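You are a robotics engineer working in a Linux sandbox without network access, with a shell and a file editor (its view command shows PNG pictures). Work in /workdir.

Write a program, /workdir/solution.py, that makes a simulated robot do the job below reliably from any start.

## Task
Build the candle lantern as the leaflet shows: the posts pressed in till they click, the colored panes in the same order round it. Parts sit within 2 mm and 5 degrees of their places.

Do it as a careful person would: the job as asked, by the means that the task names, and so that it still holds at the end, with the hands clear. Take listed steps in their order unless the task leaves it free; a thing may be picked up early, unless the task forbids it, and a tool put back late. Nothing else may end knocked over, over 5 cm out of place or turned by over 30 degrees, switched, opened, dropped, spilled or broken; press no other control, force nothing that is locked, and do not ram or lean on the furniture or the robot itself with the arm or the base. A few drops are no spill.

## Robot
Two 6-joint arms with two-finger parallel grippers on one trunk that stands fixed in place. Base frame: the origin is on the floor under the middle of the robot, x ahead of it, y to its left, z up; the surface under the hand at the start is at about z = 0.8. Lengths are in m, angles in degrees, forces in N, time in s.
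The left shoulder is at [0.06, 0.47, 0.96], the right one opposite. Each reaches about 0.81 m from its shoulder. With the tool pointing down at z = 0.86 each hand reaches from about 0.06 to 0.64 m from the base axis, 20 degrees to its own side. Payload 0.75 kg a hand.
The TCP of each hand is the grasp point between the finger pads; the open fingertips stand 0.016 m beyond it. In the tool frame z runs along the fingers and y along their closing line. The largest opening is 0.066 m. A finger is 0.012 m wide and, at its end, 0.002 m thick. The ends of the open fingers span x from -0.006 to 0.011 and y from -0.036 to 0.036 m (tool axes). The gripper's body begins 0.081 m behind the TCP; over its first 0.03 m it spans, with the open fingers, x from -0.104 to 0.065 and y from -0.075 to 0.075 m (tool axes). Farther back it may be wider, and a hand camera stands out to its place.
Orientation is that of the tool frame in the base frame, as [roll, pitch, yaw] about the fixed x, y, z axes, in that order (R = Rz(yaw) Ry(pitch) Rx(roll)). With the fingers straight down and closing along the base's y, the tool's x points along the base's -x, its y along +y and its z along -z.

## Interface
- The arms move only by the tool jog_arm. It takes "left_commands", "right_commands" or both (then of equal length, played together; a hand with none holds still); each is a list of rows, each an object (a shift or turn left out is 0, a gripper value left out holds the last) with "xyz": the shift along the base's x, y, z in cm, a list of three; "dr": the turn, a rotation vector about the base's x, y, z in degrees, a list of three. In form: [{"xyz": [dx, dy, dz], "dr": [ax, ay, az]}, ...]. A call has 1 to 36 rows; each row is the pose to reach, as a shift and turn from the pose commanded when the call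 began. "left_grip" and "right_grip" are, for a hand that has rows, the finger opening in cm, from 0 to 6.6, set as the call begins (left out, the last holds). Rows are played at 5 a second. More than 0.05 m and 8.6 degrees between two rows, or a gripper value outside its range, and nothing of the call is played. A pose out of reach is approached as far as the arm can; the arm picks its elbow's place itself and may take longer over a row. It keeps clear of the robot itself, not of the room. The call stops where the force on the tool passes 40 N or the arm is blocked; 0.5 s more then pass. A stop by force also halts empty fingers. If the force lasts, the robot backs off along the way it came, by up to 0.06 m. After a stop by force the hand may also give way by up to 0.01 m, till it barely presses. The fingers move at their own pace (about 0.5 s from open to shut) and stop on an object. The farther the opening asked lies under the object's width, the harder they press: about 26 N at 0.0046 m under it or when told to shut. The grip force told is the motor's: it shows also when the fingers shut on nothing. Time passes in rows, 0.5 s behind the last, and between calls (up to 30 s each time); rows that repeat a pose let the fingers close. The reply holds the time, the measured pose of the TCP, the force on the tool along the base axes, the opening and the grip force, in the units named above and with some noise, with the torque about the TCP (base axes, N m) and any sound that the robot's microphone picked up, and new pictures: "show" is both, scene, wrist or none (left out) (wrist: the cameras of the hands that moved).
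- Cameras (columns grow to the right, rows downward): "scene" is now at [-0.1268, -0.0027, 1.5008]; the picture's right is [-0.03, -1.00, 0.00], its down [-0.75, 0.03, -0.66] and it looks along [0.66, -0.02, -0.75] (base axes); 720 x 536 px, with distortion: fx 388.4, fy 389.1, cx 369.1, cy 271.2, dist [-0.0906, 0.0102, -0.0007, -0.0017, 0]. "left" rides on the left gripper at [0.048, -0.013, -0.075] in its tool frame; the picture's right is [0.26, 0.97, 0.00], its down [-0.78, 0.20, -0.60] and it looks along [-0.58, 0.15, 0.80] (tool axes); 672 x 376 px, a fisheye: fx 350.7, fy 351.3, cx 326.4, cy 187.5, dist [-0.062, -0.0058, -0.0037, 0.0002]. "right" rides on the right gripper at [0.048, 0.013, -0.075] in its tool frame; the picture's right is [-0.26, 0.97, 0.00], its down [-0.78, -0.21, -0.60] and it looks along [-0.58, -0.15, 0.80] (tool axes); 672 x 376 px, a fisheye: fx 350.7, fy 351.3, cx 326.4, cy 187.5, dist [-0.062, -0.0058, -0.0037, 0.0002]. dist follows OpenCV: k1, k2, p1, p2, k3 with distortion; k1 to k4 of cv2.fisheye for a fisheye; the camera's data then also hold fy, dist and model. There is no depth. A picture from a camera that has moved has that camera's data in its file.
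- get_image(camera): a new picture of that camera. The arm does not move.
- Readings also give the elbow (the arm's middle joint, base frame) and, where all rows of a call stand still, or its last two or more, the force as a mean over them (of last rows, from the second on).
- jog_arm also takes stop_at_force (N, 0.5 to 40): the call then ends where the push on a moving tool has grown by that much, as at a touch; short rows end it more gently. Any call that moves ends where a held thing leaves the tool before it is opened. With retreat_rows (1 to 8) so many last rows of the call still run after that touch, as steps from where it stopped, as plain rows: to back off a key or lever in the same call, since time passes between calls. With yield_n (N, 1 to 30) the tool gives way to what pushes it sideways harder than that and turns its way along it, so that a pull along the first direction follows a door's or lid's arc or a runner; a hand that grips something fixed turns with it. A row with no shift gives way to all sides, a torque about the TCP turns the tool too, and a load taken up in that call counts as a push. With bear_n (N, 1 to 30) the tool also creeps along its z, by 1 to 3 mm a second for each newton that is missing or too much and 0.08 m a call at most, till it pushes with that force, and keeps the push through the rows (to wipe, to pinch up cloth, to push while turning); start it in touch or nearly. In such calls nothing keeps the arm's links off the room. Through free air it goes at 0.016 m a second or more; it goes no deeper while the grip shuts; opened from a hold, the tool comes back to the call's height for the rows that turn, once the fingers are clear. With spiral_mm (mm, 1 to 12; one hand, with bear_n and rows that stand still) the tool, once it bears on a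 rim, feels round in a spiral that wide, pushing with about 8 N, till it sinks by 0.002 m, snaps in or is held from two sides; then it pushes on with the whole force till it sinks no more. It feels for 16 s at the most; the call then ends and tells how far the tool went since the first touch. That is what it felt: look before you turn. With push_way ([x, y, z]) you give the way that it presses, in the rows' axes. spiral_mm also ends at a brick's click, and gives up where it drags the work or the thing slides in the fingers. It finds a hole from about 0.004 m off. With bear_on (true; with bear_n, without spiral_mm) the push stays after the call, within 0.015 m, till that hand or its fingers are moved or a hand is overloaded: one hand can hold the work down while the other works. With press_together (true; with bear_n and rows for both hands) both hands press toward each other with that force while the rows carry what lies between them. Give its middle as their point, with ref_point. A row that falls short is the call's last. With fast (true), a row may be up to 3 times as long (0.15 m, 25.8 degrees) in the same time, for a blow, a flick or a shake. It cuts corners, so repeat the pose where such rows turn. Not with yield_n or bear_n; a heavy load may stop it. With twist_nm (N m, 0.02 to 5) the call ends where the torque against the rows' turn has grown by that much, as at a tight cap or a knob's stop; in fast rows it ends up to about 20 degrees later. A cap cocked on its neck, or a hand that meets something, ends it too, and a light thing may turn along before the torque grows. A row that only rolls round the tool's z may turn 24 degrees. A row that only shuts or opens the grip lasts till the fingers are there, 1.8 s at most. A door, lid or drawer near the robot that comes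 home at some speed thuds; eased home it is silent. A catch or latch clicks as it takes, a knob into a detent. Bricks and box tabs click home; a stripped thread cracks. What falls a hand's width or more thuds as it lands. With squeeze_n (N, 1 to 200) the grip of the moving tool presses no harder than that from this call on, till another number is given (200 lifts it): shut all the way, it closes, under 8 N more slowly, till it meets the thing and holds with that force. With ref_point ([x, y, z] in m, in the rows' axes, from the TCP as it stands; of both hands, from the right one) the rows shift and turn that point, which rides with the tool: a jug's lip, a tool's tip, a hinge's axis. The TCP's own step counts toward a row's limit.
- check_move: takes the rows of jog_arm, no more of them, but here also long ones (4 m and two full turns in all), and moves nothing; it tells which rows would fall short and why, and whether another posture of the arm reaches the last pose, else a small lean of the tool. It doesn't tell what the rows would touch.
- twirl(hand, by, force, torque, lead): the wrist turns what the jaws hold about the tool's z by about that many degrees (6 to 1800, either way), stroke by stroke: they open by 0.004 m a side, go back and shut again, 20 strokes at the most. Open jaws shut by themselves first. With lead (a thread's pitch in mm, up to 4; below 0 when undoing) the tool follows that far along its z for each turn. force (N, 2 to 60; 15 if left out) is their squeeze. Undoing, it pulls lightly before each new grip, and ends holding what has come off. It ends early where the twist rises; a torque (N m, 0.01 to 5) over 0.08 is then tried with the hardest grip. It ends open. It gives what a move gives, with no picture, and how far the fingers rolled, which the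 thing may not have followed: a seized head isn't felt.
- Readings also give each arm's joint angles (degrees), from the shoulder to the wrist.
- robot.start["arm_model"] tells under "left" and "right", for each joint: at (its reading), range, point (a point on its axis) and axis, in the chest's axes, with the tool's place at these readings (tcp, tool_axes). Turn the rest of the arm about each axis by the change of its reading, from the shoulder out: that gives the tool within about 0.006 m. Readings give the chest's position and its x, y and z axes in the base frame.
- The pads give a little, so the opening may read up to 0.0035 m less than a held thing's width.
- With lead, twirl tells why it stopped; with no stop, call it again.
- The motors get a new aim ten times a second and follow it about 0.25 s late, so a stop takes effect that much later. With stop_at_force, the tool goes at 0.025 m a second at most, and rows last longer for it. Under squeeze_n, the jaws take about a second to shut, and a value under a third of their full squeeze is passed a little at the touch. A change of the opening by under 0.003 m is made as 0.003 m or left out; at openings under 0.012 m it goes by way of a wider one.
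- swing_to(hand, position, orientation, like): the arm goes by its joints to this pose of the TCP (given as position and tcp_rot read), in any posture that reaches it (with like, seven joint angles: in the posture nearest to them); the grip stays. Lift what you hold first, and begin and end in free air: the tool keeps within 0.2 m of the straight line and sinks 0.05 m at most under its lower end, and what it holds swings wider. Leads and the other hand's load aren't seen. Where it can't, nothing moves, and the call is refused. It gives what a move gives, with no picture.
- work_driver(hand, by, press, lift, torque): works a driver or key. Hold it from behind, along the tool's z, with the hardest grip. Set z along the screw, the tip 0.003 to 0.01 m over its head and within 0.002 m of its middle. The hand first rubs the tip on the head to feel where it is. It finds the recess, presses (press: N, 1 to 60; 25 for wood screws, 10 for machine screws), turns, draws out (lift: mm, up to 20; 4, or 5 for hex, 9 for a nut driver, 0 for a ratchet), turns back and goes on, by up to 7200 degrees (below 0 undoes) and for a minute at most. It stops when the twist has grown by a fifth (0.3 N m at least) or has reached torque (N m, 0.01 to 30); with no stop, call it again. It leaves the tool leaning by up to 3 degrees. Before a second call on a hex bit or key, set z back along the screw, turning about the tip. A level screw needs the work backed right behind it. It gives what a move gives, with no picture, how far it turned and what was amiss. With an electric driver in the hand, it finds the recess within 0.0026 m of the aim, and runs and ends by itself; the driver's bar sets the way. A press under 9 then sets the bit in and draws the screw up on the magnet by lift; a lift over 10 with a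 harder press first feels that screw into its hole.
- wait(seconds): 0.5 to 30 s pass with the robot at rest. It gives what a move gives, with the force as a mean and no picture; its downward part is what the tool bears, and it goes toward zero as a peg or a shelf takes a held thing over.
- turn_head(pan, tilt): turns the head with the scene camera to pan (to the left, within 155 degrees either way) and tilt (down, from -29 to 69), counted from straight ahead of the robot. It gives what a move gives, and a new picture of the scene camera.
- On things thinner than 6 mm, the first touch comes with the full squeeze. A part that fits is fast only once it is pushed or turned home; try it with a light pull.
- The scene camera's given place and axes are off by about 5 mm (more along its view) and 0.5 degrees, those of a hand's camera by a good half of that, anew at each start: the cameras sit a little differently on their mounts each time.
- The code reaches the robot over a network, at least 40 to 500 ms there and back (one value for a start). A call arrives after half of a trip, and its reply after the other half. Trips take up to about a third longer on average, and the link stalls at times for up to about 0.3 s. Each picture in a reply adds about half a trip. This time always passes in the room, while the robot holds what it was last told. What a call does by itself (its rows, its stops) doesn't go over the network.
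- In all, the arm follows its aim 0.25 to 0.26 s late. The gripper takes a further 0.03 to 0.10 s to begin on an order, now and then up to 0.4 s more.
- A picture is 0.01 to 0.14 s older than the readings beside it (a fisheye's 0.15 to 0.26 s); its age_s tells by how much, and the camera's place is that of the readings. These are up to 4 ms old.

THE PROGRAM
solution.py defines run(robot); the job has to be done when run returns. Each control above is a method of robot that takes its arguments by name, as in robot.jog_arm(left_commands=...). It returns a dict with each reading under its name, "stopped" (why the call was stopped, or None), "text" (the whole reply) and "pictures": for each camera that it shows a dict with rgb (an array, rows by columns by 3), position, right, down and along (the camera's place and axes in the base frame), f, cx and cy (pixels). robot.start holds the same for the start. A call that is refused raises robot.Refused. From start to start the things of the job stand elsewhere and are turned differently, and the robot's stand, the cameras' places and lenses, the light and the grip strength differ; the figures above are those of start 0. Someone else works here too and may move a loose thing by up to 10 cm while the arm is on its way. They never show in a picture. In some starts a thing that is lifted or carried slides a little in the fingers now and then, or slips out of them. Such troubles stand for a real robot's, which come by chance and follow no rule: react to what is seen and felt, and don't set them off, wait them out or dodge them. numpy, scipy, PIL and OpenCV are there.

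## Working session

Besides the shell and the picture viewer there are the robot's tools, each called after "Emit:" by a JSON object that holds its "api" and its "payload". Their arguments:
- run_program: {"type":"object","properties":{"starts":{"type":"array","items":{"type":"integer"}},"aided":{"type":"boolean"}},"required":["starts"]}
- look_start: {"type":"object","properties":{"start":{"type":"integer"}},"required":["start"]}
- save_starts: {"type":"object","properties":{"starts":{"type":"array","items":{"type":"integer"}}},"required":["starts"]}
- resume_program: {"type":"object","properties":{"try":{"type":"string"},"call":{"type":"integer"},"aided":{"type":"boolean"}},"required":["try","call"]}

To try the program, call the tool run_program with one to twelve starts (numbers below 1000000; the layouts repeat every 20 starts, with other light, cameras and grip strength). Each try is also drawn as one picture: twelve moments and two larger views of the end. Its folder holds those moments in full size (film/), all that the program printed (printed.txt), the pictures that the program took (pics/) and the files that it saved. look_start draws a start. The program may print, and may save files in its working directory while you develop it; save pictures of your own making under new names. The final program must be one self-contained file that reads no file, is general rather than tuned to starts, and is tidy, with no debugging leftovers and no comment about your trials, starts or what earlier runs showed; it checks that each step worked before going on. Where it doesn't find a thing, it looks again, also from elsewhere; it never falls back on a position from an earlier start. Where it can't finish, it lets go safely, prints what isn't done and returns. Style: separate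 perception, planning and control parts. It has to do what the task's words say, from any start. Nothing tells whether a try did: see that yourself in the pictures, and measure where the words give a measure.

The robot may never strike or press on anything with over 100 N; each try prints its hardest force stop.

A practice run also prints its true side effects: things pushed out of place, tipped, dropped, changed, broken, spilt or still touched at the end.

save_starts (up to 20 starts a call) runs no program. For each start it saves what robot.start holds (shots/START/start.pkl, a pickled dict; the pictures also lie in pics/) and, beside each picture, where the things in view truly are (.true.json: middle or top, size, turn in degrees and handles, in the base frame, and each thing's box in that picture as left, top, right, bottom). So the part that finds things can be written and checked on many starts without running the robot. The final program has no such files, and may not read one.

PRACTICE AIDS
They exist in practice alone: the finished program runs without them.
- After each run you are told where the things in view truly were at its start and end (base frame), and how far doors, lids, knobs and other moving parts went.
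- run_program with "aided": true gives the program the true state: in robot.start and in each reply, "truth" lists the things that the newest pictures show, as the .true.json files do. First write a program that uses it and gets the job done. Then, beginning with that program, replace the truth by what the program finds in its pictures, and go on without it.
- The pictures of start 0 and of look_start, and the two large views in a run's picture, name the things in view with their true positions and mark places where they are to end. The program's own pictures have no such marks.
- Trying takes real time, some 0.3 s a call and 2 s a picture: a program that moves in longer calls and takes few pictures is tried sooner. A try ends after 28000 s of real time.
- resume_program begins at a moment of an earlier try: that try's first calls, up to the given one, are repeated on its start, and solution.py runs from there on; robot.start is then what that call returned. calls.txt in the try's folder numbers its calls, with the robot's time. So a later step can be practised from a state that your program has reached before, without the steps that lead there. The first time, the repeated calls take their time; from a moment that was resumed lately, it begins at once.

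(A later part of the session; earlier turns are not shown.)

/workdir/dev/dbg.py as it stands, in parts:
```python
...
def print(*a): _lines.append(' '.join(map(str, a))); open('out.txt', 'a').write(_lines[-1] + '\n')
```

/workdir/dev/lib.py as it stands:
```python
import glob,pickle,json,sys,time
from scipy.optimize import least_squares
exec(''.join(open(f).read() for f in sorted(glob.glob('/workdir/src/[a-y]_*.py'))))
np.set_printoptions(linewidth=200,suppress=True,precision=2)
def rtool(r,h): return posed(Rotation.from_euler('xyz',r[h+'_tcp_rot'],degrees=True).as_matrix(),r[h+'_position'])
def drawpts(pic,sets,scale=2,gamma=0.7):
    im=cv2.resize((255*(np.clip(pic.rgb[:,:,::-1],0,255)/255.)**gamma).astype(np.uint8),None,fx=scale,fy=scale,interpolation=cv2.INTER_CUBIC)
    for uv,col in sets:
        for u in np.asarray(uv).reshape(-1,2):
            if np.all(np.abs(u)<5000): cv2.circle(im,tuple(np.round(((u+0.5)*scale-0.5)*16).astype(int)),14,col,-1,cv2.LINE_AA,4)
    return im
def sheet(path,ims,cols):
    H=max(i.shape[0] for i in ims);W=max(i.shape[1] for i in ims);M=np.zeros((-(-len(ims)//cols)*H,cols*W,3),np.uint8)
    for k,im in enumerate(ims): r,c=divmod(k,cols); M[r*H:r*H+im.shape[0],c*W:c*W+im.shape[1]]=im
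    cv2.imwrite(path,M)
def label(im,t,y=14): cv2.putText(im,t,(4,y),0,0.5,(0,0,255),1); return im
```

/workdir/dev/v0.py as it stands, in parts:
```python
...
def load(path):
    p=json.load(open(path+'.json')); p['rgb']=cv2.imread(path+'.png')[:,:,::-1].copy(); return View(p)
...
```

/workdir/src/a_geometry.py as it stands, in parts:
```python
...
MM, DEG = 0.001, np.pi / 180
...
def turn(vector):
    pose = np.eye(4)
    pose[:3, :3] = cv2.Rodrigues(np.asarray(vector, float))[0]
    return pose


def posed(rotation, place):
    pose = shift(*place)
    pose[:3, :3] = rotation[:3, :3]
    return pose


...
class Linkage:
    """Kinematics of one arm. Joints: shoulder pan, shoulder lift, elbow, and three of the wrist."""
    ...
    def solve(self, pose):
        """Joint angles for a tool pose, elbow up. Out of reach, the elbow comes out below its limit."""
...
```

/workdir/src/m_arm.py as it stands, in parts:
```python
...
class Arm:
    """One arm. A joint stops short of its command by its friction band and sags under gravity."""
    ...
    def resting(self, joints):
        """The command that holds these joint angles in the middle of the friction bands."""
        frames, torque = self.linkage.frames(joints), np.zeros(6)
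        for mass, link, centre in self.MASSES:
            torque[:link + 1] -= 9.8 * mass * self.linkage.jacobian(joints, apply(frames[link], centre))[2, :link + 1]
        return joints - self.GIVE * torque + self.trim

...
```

```bash
cd /workdir; cat >> dev/lib.py <<'E'
def commands(L,h):
    """per call: (index, list of commanded joints per row, reply)"""
    K=Linkage(h); aim=rtool(L[0][2],h); out=[]
    for i,(n,k,r) in enumerate(L):
        if n=='swing_to' and k['hand']==h: aim=posed(Rotation.from_euler('xyz',k['orientation'],degrees=True).as_matrix(),k['position'])
        if h+'_commands' in k:
            P=[posed(turn(np.array(c['dr'])*DEG)@aim,aim[:3,3]+np.array(c['xyz'])/100) for c in k[h+'_commands']]; aim=P[-1]
            if r['stopped']: aim=rtool(r,h)
            out.append((i,np.array([K.solve(p) for p in P]),r))
    return out
class _R: pass
def armof(h):
    a=Arm.__new__(Arm); a.linkage=Linkage(h); a.trim=np.zeros(6); return a
E
cat > dev/an4.py <<'E'
exec(open('dev/lib.py').read())
L=pickle.load(open(sys.argv[1]+'/log.pkl','rb')); h='left'; A=armof(h); K=A.linkage
for i,C,r in commands(L,h):
    if int(sys.argv[2])<=i<=int(sys.argv[3]):
        r0=[x[2] for x in L[:i] if 'left_position' in x[2]][-1]; q0=K.solve(rtool(r0,h)); q=K.solve(rtool(r,h))
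        print(i,len(C),'u',(C[0]-A.resting(q0))/DEG,'dq',(q-q0)/DEG,'raw',np.array(r['left_joint angles'])[[0,1,3,4,5,6]])
E
python3 dev/an4.py runs/012_start18 22 62
```

```text
22 4 u [-0.28  0.52 -0.79 -0.04 -0.1  -0.18] dq [-0.14 -0.03 -0.36  0.04 -0.02 -0.15] raw [ 46.6  37.7  64.   -1.2  79.8 -20.6]
23 21 u [ 0.24  0.52 -0.05 -0.09 -0.07 -0.02] dq [ 0.03  0.11 -0.07 -0.04  0.06  0.04] raw [ 46.6  37.7  64.1  -1.1  79.7 -20.6]
24 15 u [ 0.27  0.52 -0.03 -0.05 -0.13 -0.06] dq [ 0.06 -0.05  0.15 -0.16 -0.27 -0.01] raw [ 46.6  37.7  64.2  -1.3  79.5 -20.6]
25 21 u [ 0.28  0.02  0.42  0.11  0.14 -0.05] dq [ 0.03 -0.06  0.26  0.12  0.05  0.01] raw [ 46.7  37.7  64.4  -1.2  79.6 -20.6]
26 21 u [-0.04  0.34 -0.42 -0.01  0.08 -0.06] dq [ 0.01 -0.05  0.11 -0.06 -0.19  0.03] raw [ 46.7  37.7  64.4  -1.2  79.5 -20.6]
27 19 u [ 0.02  0.13 -0.42  0.05  0.27 -0.08] dq [-0.02  0.03 -0.09  0.06  0.19 -0.03] raw [ 46.7  37.7  64.4  -1.2  79.5 -20.6]
28 21 u [-0.01  0.42 -0.42 -0.01  0.08 -0.05] dq [ 0.01 -0.02  0.03 -0.02 -0.23  0.01] raw [ 46.7  37.7  64.4  -1.2  79.4 -20.6]
30 12 u [-0.01  0.13 -0.42  0.01  0.31 -0.06] dq [-0.01 -0.03 -0.   -0.    0.03 -0.01] raw [ 46.6  37.6  64.4  -1.2  79.4 -20.6]
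31 17 u [ 0.02  0.3  -0.42  0.01  0.28 -0.06] dq [-0.    0.04 -0.08 -0.04  0.14  0.  ] raw [ 46.6  37.7  64.3  -1.2  79.5 -20.6]
32 21 u [ 0.09  0.41 -0.42  0.05  0.14 -0.06] dq [-0.01 -0.02  0.01  0.04 -0.08 -0.02] raw [ 46.6  37.7  64.2  -1.2  79.5 -20.6]
33 14 u [ 0.11  0.42 -0.42  0.01  0.22 -0.04] dq [-0.    0.03 -0.06  0.    0.03 -0.  ] raw [ 46.6  37.7  64.2  -1.2  79.5 -20.6]
34 9 u [ 0.18  0.52 -0.41  0.01  0.2  -0.04] dq [ 0.01  0.02 -0.02  0.   -0.    0.01] raw [ 46.6  37.7  64.2  -1.2  79.5 -20.6]
35 6 u [ 0.18  0.52 -0.37  0.01  0.2  -0.04] dq [0. 0. 0. 0. 0. 0.] raw [ 46.6  37.7  64.2  -1.2  79.5 -20.6]
36 6 u [ 0.18  0.52 -0.37  0.01  0.2  -0.04] dq [ 0.01  0.02 -0.03  0.    0.01  0.01] raw [ 46.7  37.7  64.2  -1.2  79.5 -20.6]
37 8 u [-0.    0.7   0.    0.01  0.18 -0.05] dq [ 0.02  0.43 -0.1  -0.05  0.07 -0.07] raw [ 46.7  38.1  64.2  -1.2  79.5 -20.6]
38 8 u [-0.   -0.7   0.    0.06  0.11  0.02] dq [-0.01 -0.1  -0.05 -0.04  0.25 -0.01] raw [ 46.7  38.   64.2  -1.3  79.7 -20.6]
40 21 u [ 0.01 -0.32 -0.42  0.1  -0.14  0.02] dq [-0.01 -0.08 -0.04  0.07 -0.07 -0.02] raw [ 46.7  37.9  64.1  -1.3  79.7 -20.6]
41 20 u [-0.11 -0.19 -0.42  0.03 -0.07  0.04] dq [-0.   -0.1  -0.09 -0.05 -0.26  0.01] raw [ 46.7  37.9  64.   -1.2  79.5 -20.6]
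42 21 u [-0.01 -0.39  0.42  0.07  0.2   0.03] dq [-0.   -0.12  0.45  0.05  0.11 -0.01] raw [ 46.7  37.8  64.3  -1.2  79.7 -20.6]
43 4 u [-0.28  0.52 -0.73  0.03  0.08  0.04] dq [ 0.02  0.09 -0.3  -0.06  0.08  0.03] raw [ 46.6  37.8  64.2  -1.2  79.6 -20.6]
44 19 u [-0.05  0.12 -0.42  0.09  0.    0.02] dq [-0.02 -0.04 -0.38  0.01  0.11 -0.03] raw [ 46.6  37.8  63.7  -1.2  79.8 -20.6]
45 21 u [ 0.02  0.47  0.42  0.07 -0.1   0.05] dq [-0.04  0.1   0.12  0.04  0.23 -0.05] raw [ 46.6  37.9  63.9  -1.2  80.  -20.6]
46 21 u [ 0.09  0.52 -0.42  0.03 -0.33  0.1 ] dq [ 0.04  0.09 -0.38 -0.08 -0.06  0.05] raw [ 46.6  38.   63.5  -1.2  79.9 -20.6]
47 21 u [ 0.09  0.14  0.42  0.11 -0.27  0.05] dq [-0.01  0.01  0.07  0.06  0.04 -0.02] raw [ 46.6  38.   63.6  -1.2  79.9 -20.6]
48 21 u [ 0.03  0.18  0.42  0.05 -0.31  0.07] dq [ 0.01 -0.05  0.36  0.02 -0.09  0.01] raw [ 46.6  37.9  63.9  -1.2  79.8 -20.6]
49 21 u [-0.05  0.15 -0.42  0.03 -0.22  0.06] dq [ 0.01  0.   -0.36  0.01  0.04  0.01] raw [ 46.6  38.   63.5  -1.2  79.9 -20.6]
50 21 u [-0.12  0.23  0.42  0.01 -0.26  0.05] dq [-0.04  0.05  0.36 -0.02 -0.1  -0.04] raw [ 46.6  37.9  64.   -1.2  79.8 -20.7]
51 13 u [ 0.1  -0.24 -0.42  0.03 -0.17  0.09] dq [ 0.03 -0.06 -0.01 -0.02 -0.15  0.03] raw [ 46.6  37.9  63.9  -1.2  79.7 -20.7]
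53 21 u [ 0.1  -0.28  0.42  0.05 -0.01  0.06] dq [-0.   -0.08  0.54  0.02 -0.23  0.  ] raw [ 46.6  37.8  64.5  -1.2  79.4 -20.7]
54 21 u [ 0.07 -0.49 -0.42  0.03  0.22  0.06] dq [ 0.02 -0.1  -0.03  0.    0.14  0.02] raw [ 46.6  37.8  64.4  -1.2  79.6 -20.6]
55 21 u [-0.02  0.14 -0.42  0.03  0.08  0.03] dq [-0.04 -0.04 -0.02 -0.    0.06 -0.04] raw [ 46.6  37.8  64.3  -1.2  79.7 -20.7]
56 4 u [ 0.28  0.52 -0.72  0.03  0.02  0.07] dq [ 0.01  0.01 -0.05  0.    0.04  0.01] raw [ 46.6  37.8  64.2  -1.2  79.7 -20.7]
57 4 u [ 0.28  0.52 -0.72  0.03 -0.03  0.07] dq [ 0.01  0.04 -0.11  0.    0.07  0.01] raw [ 46.6  37.8  64.2  -1.2  79.7 -20.7]
58 4 u [ 0.28  0.52 -0.69  0.03 -0.1   0.06] dq [ 0.03  0.05 -0.41 -0.02  0.14  0.03] raw [ 46.6  37.8  63.9  -1.2  79.8 -20.7]
59 21 u [ 0.01  0.52 -0.01  0.05 -0.23  0.04] dq [-0.04  0.05  0.1   0.06 -0.03 -0.04] raw [ 46.6  37.8  64.   -1.2  79.8 -20.7]
60 14 u [ 0.05  0.52 -0.39 -0.01 -0.2   0.08] dq [-0.01 -0.02  0.01  0.04 -0.08 -0.02] raw [ 46.6  37.8  63.9  -1.2  79.8 -20.7]
61 8 u [-0.    0.7   0.   -0.05 -0.12  0.1 ] dq [ 0.02  0.39  0.15 -0.11 -0.26  0.05] raw [ 46.6  38.2  64.   -1.3  79.6 -20.7]
62 8 u [-0.   -0.7   0.    0.07  0.14  0.05] dq [-0.01 -0.05  0.06  0.06  0.12 -0.02] raw [ 46.6  38.2  64.1  -1.2  79.7 -20.7]
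```

```bash
cd /workdir && ls -la . src dev && wc -l src/*.py dev/*.py
```

```text
.:
total 92
drwxr-xr-x 10 agent agent  4096 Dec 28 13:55 .
drwxr-xr-x 22 root  root   4096 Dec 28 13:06 ..
drwxr-xr-x  2 agent agent  4096 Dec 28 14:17 __pycache__
drwxr-xr-x  2 agent agent  4096 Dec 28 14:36 dev
drwxr-xr-x  2 agent agent  4096 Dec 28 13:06 pics
drwxr-xr-x 21 agent agent  4096 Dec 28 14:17 runs
drwxr-xr-x 22 agent agent  4096 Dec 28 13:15 shots
-rw-r--r--  1 agent agent 45593 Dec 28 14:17 solution.py
drwxr-xr-x  2 agent agent  4096 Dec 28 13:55 src
drwxr-xr-x  3 agent agent  4096 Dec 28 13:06 start0
drwxr-xr-x  2 agent agent  4096 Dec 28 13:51 tmp

dev:
total 152
drwxr-xr-x  2 agent agent 4096 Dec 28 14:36 .
drwxr-xr-x 10 agent agent 4096 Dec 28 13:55 ..
-rw-r--r--  1 agent agent 1050 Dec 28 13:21 an2.py
-rw-r--r--  1 agent agent  578 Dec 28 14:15 an3.py
-rw-r--r--  1 agent agent  425 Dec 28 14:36 an4.py
-rw-r--r--  1 agent agent  718 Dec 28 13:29 crop.py
-rw-r--r--  1 agent agent 4253 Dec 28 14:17 dbg.py
-rw-r--r--  1 agent agent 1368 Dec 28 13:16 e1.py
-rw-r--r--  1 agent agent  771 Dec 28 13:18 e2.py
-rw-r--r--  1 agent agent 1562 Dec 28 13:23 e3.py
-rw-r--r--  1 agent agent 1345 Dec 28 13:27 e4.py
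-rw-r--r--  1 agent agent  640 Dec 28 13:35 e5.py
-rw-r--r--  1 agent agent 1729 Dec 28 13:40 e6.py
-rw-r--r--  1 agent agent 1675 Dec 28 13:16 explib.py
-rw-r--r--  1 agent agent 1619 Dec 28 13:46 f1.py
-rw-r--r--  1 agent agent  810 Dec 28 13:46 f2.py
-rw-r--r--  1 agent agent 2438 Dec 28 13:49 f3.py
-rw-r--r--  1 agent agent  762 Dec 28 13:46 grid.py
-rw-r--r--  1 agent agent  869 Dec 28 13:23 ja.py
-rw-r--r--  1 agent agent 3393 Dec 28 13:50 k1.py
-rw-r--r--  1 agent agent 1471 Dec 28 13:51 k2.py
-rw-r--r--  1 agent agent 1110 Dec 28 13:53 k3.py
-rw-r--r--  1 agent agent  607 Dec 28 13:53 k4.py
-rw-r--r--  1 agent agent 1135 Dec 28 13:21 kin0.py
-rw-r--r--  1 agent agent  895 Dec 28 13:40 kin1.py
-rw-r--r--  1 agent agent 1764 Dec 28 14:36 lib.py
-rw-r--r--  1 agent agent 1480 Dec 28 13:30 m1.py
-rw-r--r--  1 agent agent 1980 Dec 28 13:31 m2.py
-rw-r--r--  1 agent agent 1866 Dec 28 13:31 m3.py
-rwxr-xr-x  1 agent agent  123 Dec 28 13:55 mk.sh
-rw-r--r--  1 agent agent  700 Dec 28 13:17 mont.py
-rw-r--r--  1 agent agent 1595 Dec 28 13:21 plot.py
-rw-r--r--  1 agent agent 5223 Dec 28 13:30 v0.py
-rw-r--r--  1 agent agent 2882 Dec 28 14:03 x1.py
-rw-r--r--  1 agent agent  789 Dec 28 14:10 x2.py
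-rw-r--r--  1 agent agent 3568 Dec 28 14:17 x3.py

src:
total 56
drwxr-xr-x  2 agent agent  4096 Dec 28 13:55 .
drwxr-xr-x 10 agent agent  4096 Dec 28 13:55 ..
-rw-r--r--  1 agent agent  9950 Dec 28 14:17 a_geometry.py
-rw-r--r--  1 agent agent  4635 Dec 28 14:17 b_picture.py
-rw-r--r--  1 agent agent 14373 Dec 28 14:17 c_belief.py
-rw-r--r--  1 agent agent  8814 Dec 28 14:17 m_arm.py
  259 src/a_geometry.py
   80 src/b_picture.py
  289 src/c_belief.py
  188 src/m_arm.py
   16 dev/an2.py
    9 dev/an3.py
    6 dev/an4.py
   12 dev/crop.py
   72 dev/dbg.py
   23 dev/e1.py
   19 dev/e2.py
   24 dev/e3.py
   32 dev/e4.py
   15 dev/e5.py
   34 dev/e6.py
   32 dev/explib.py
   19 dev/f1.py
   14 dev/f2.py
   35 dev/f3.py
   12 dev/grid.py
   13 dev/ja.py
   43 dev/k1.py
   23 dev/k2.py
   17 dev/k3.py
    8 dev/k4.py
   26 dev/kin0.py
   14 dev/kin1.py
   29 dev/lib.py
   21 dev/m1.py
   29 dev/m2.py
   27 dev/m3.py
   16 dev/mont.py
   24 dev/plot.py
   88 dev/v0.py
   34 dev/x1.py
   11 dev/x2.py
   51 dev/x3.py
 1664 total
```

```bash
cd /workdir && cat src/a_geometry.py src/b_picture.py
```

```text
"""Builds the candle lantern: candle, four posts, four panes, top.

Lengths are in metres and angles in radians unless a name says otherwise. A pose is a 4 x 4 matrix.
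The file has five parts: geometry, perception, planning, control and the job itself.
"""
import itertools
from dataclasses import dataclass

import cv2
import numpy as np
from scipy.spatial import ConvexHull
from scipy.spatial.transform import Rotation

# ======================================================================================
# Geometry: poses, the arms and the parts
# ======================================================================================

MM, DEG = 0.001, np.pi / 180
HANDS = ("left", "right")
X, Y, Z = np.eye(3)
CORNERS = ((1, 1), (-1, 1), (-1, -1), (1, -1))


def unit(v):
    return v / (np.linalg.norm(v, axis=-1, keepdims=True) + 1e-12)


def wrap(angle, period=2 * np.pi):
    return (angle + period / 2) % period - period / 2


def shift(x=0.0, y=0.0, z=0.0):
    pose = np.eye(4)
    pose[:3, 3] = x, y, z
    return pose


def turn(vector):
    pose = np.eye(4)
    pose[:3, :3] = cv2.Rodrigues(np.asarray(vector, float))[0]
    return pose


def posed(rotation, place):
    pose = shift(*place)
    pose[:3, :3] = rotation[:3, :3]
    return pose


def inverse(pose):
    return posed(pose[:3, :3].T, -pose[:3, :3].T @ pose[:3, 3])


def apply(pose, points):
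    return np.asarray(points) @ pose[:3, :3].T + pose[:3, 3]


def nudge(step):
    """The pose of a six-vector: a shift, then a rotation vector."""
    return posed(turn(step[3:]), step[:3])


def step_of(pose):
    return np.r_[pose[:3, 3], Rotation.from_matrix(pose[:3, :3]).as_rotvec()]


def yaw_of(pose):
    return np.arctan2(pose[1, 0], pose[0, 0])


def lean_of(pose):
    return np.arccos(np.clip(pose[2, 2], -1, 1))


def spread(across, up, tilt, yaw):
    """Standard deviations of a pose, from millimetres and degrees."""
    return np.array([across * MM, across * MM, up * MM, tilt * DEG, tilt * DEG, yaw * DEG])


class Linkage:
    """Kinematics of one arm. Joints: shoulder pan, shoulder lift, elbow, and three of the wrist."""

    UPPER, OFFSET, FORE, HAND = 0.3, 0.06, 0.3, 0.2
    LOW = np.array([-172, -100, 13, -172, -102, -172]) * DEG
    HIGH = np.array([172, 69, 170, 172, 123, 172]) * DEG

    def __init__(self, hand):
        side = 1 if hand == "left" else -1
        self.shoulder = np.array([0.06, 0.47 * side, 0.96])
        self.axes = np.array([-side * Z, Y, Y, -side * Z, Y, -side * Z])
        self.links = [shift(*self.shoulder), shift(), shift(self.OFFSET, 0, self.UPPER),
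                      shift(z=self.FORE), shift(), shift()]
        self.sense = -side

    def frames(self, joints):
        """The frame behind each joint, and the tool's frame last."""
        pose, frames = np.eye(4), []
        for link, axis, angle in zip(self.links, self.axes, joints):
            pose = pose @ link @ turn(axis * angle)
            frames.append(pose)
        return frames + [pose @ shift(z=self.HAND)]

    def tool(self, joints):
        return self.frames(joints)[-1]

    def jacobian(self, joints, point):
        """How a point that rides with the tool shifts and turns with each joint."""
        frames = np.array(self.frames(joints)[:6])
        axes = np.einsum("nij,nj->ni", frames[:, :3, :3], self.axes)
        return np.c_[np.cross(axes, point - frames[:, :3, 3]), axes].T

    def solve(self, pose):
        """Joint angles for a tool pose, elbow up. Out of reach, the elbow comes out below its limit."""
        wrist = pose[:3, 3] - self.HAND * pose[:3, 2] - self.shoulder
        upper, bend = np.hypot(self.UPPER, self.OFFSET), np.arctan2(self.OFFSET, self.UPPER)
        cosine = (wrist @ wrist - upper ** 2 - self.FORE ** 2) / (2 * upper * self.FORE)
        elbow = np.arccos(np.clip(cosine, -1, 1))
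        pan = np.arctan2(wrist[1], wrist[0])
        lift = (np.arctan2(np.hypot(*wrist[:2]), wrist[2]) - bend
                - np.arctan2(self.FORE * np.sin(elbow), upper + self.FORE * np.cos(elbow)))
        rest = (turn(Z * pan) @ turn(Y * (lift + elbow + bend))).T @ posed(pose, (0, 0, 0))
        return np.array([self.sense * pan, lift, elbow + bend, self.sense * np.arctan2(rest[1, 2], rest[0, 2]),
                         lean_of(rest), self.sense * np.arctan2(rest[2, 1], -rest[2, 0])])

    def allows(self, joints):
        return bool(np.all(joints > self.LOW) and np.all(joints < self.HIGH))


class Shape:
    """The edges by which a part is recognised and the solids that hide things, given in millimetres."""

    def __init__(self):
        self.edges, self.solids = [], []

    @staticmethod
    def sampled(start, end):
        start, end = np.array(start, float), np.array(end, float)
        count = max(2, int(np.linalg.norm(end - start) - 1))
        along = (np.arange(count)[:, None] + 1) / (count + 1)
        return np.c_[(start + along * (end - start)) * MM, np.tile(unit(end - start), (count, 1))]

    def line(self, start, end):
        self.edges.append(self.sampled(start, end))

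    def rectangle(self, x, y, z, half_x, half_y):
        corners = [(x + i * half_x, y + j * half_y, z) for i, j in CORNERS]
        for k in range(4):
            self.line(corners[k - 1], corners[k])

    def circle(self, centre, radius, axis=2):
        u, v = np.eye(3)[[axis - 2, axis - 1]]
        angle = np.linspace(0, 2 * np.pi, int(2 * np.pi * radius), endpoint=False)[:, None]
        self.edges.append(np.c_[(centre + radius * (np.cos(angle) * u + np.sin(angle) * v)) * MM,
                                np.cos(angle) * v - np.sin(angle) * u])

    def solid(self, low, high, axis=None):
        """A box, or with an axis the cylinder inside it."""
        self.solids.append((np.array(low) * MM, np.array(high) * MM, axis))

    def box(self, half_x, half_y, bottom, top):
        self.solid((-half_x, -half_y, bottom), (half_x, half_y, top))
        for z in (bottom, top):
            self.rectangle(0, 0, z, half_x, half_y)
        for i, j in CORNERS:
            self.line((i * half_x, j * half_y, bottom), (i * half_x, j * half_y, top))

    def outline(self, eye):
        """Edge points a millimetre apart with their directions, the flanks of the cylinders included."""
        edges = list(self.edges)
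        for low, high, axis in self.solids:
            if axis is not None:
                way, centre, radius = np.eye(3)[axis], (low + high) / 2, (high - low)[axis - 1] / 2
                out = (eye - centre) * (1 - way)
                cosine = min(1.0, radius / np.linalg.norm(out))
                half = way * (high - low) / 2
                for side in (-1, 1):
                    flank = centre + radius * (cosine * unit(out) + side * np.sqrt(1 - cosine ** 2)
                                               * np.cross(way, unit(out)))
                    edges.append(self.sampled((flank - half) / MM, (flank + half) / MM))
        edges = np.vstack(edges)
        return edges[:, :3], edges[:, 3:]

    def hides(self, points, eye, margin):
        """Which points lie behind the solids, grown by the margin, as seen from the eye."""
        rays = eye - points + 1e-9
        hidden = np.zeros(len(points), bool)
        for low, high, axis in self.solids:
            near, far = np.sort([(low - margin - points) / rays, (high + margin - points) / rays], axis=0)
            enter, leave = np.maximum(near.max(1), 0), np.minimum(far.min(1), 1)
            if axis is not None:
                across = 1 - np.eye(3)[axis]
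                start, way = (points - (low + high) / 2) * across, rays * across
                nearest = np.clip(-np.sum(start * way, 1) / np.sum(way * way, 1), enter, leave)
                gap = np.linalg.norm(start + nearest[:, None] * way, axis=1)
                leave = np.where(gap < (high - low)[axis - 1] / 2 + margin, leave, -1)
            hidden |= leave > enter
        return hidden


def plinth_shape():
    """Origin: the middle of the upper face."""
    shape = Shape()
    shape.box(62, 62, -18, 0)
    shape.circle((0, 0, 0), 20.85)
    for i, j in CORNERS:
        shape.rectangle(48 * i, 48 * j, 0, 4.85, 4.85)
    return shape


def post_shape():
    """Origin: the middle of the shoulder above the tenon."""
    shape = Shape()
    shape.solid((-4, -4, 0), (4, 4, 100))
    shape.solid((-3, -3, 100), (3, 3, 107), axis=2)
    shape.box(4.5, 4.5, -10, 0)
    for i, j in CORNERS:
        shape.solid(*np.sort([(2.05 * i, 2.05 * j, 0), (8 * i, 8 * j, 100)], axis=0))
        for x, y in ((8 * i, 2.05 * j), (2.05 * i, 8 * j), (8 * i, 8 * j)):
            shape.line((x, y, 0), (x, y, 100))
        for z in (0, 100):
            shape.line((8 * i, 2.05 * j, z), (8 * i, 8 * j, z))
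            shape.line((2.05 * i, 8 * j, z), (8 * i, 8 * j, z))
    return shape


def pane_shape():
    """Origin: the middle of the lower edge; x runs along it."""
    shape = Shape()
    shape.box(43, 1.5, 0, 98)
    return shape


def top_shape():
    """Origin: the middle of the underside; the handle lies along x."""
    shape = Shape()
    for z in (0, 8):
        shape.rectangle(0, 0, z, 62, 62)
        shape.rectangle(0, 0, z, 36, 36)
    for low, high in (((36, -62), (62, 62)), ((-62, -62), (-36, 62)), ((-62, 36), (62, 62)), ((-62, -62), (62, -36))):
        shape.solid((*low, 0), (*high, 8))
    for i, j in CORNERS:
        shape.circle((48 * i, 48 * j, 8), 3.8)
    shape.solid((-25, -7, 43), (25, 7, 57), axis=0)
    for x in (-25, 25):
        shape.circle((x, 0, 50), 7, axis=0)
    return shape


def candle_shape():
    """Origin: the middle of the underside."""
    shape = Shape()
    shape.solid((-20, -20, 0), (20, 20, 20), axis=2)
    shape.solid((-18, -18, 20), (18, 18, 42), axis=2)
    for z, radius in ((0, 20), (20, 20), (42, 18)):
        shape.circle((0, 0, z), radius)
    return shape


PLINTH, POST, PANE, TOP, CANDLE = plinth_shape(), post_shape(), pane_shape(), top_shape(), candle_shape()


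# ======================================================================================
# Perception: pictures, and the belief about arms and parts that is fitted to their edges
# ======================================================================================

class Picture:
    """One camera picture with its lens, and the edges in it."""

    DIRECTIONS = 8

    def __init__(self, data):
        self.rgb = data["rgb"].astype(np.float32)
        self.size = np.array(self.rgb.shape[1::-1])
        self.focal, self.centre = np.array([data["f"], data["fy"]]), np.array([data["cx"], data["cy"]])
        self.distortion, self.fisheye = np.array(data["dist"]), data["model"] == "fisheye"
        axes = np.array([data["right"], data["down"], data["along"]]).T
        self.pose = posed(Rotation.from_matrix(axes).as_matrix(), data["position"])
        self.gaps = None

    def project(self, points):
        """Pixels of points that are given in the camera's frame."""
        xy, z, k = points[..., :2], points[..., 2:], self.distortion
        if self.fisheye:
            radius = np.linalg.norm(xy, axis=-1, keepdims=True) + 1e-12
            angle = np.minimum(np.arctan2(radius, z), 1.35)
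            return xy / radius * angle * np.polyval([*k[::-1], 1], angle ** 2) * self.focal + self.centre
        xy = np.clip(xy / np.maximum(z, 0.01), -1.6, 1.6)
        square = np.sum(xy ** 2, axis=-1, keepdims=True)
        slant = np.array([k[3], k[2]])
        bent = xy * (np.polyval([k[4], k[1], k[0], 1], square) + 2 * (xy @ slant)[..., None]) + square * slant
        return bent * self.focal + self.centre

    def project_edges(self, points, directions):
        """Pixels of edge points, and the edges' normals there."""
        pixels = self.project(points)
        along = unit(self.project(points + 1e-4 * directions) - pixels)
        return pixels, along[..., ::-1] * (-1, 1)

    def sample(self, pixels):
        grid = pixels.astype(np.float32).reshape(len(pixels), -1, 2)
        values = cv2.remap(self.rgb, grid, None, cv2.INTER_CUBIC, borderMode=cv2.BORDER_REPLICATE)
        return values.reshape(*pixels.shape[:-1], 3)

    def shows(self, pixels):
        inside = np.all((pixels > 4) & (pixels < self.size - 5), axis=-1)
        return inside & (np.linalg.norm(pixels - self.centre, axis=-1) < (335 if self.fisheye else np.inf))

    def edge_gaps(self, pixels, normals):
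        """How far each pixel is from an edge that runs the same way."""
        if self.gaps is None:
            smooth = cv2.GaussianBlur(np.log(self.rgb + 20), None, 1.0)
            across, down = (cv2.Sobel(smooth, cv2.CV_32F, *order) / 8 for order in ((1, 0), (0, 1)))
            edges = cv2.Canny((across * 1000).astype(np.int16), (down * 1000).astype(np.int16), 18, 32,
                              L2gradient=True) > 0
            angle = np.arctan2(2 * np.sum(across * down, 2), np.sum(across ** 2 - down ** 2, 2)) / 2
            sector = np.pi / self.DIRECTIONS
            self.gaps = np.array([cv2.distanceTransform(
                np.uint8(~(edges & (np.abs(wrap(angle - k * sector, np.pi)) < sector))), cv2.DIST_L2, 3)
                for k in range(self.DIRECTIONS)])
        column, row = np.moveaxis(np.clip(np.rint(pixels), 0, self.size - 1).astype(int), -1, 0)
        way = np.rint(np.arctan2(normals[..., 1], normals[..., 0]) / np.pi * self.DIRECTIONS).astype(int)
        return self.gaps[way % self.DIRECTIONS, row, column]

    def find_edges(self, pixels, normals, reach):
        """For each pixel, the offset along its normal to the most likely edge, and that edge's weight."""
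        offsets = np.arange(-reach - 1.5, reach + 1.6, 0.25)
        line = pixels[:, None] + offsets[:, None] * normals[:, None]
        along = normals[:, None, ::-1] * (1, -1)
        profile = sum(self.sample(line + k * along) for k in (-1.2, 0, 1.2)) / 3
        slope = np.linalg.norm(profile[:, 6:] - profile[:, :-6], axis=2)
        offsets = offsets[3:-3]
        contrast = slope / (profile[:, 3:-3].mean(2) + 20)
        peaks = np.zeros(slope.shape, bool)
        peaks[:, 1:-1] = (slope[:, 1:-1] >= slope[:, :-2]) & (slope[:, 1:-1] > slope[:, 2:])
        merit = peaks * np.minimum(contrast, 0.3) * np.exp(-(offsets / reach) ** 2)
        rows, best = np.arange(len(pixels)), np.clip(merit.argmax(1), 1, len(offsets) - 2)
        before, peak, after = (slope[rows, best + k] for k in (-1, 0, 1))
        fine = np.clip((before - after) / (before - 2 * peak + after - 1e-9) / 2, -1, 1) * 0.25
        return offsets[best] + fine, peaks[rows, best] * np.clip((contrast[rows, best] - 0.04) / 0.12, 0, 1)
```

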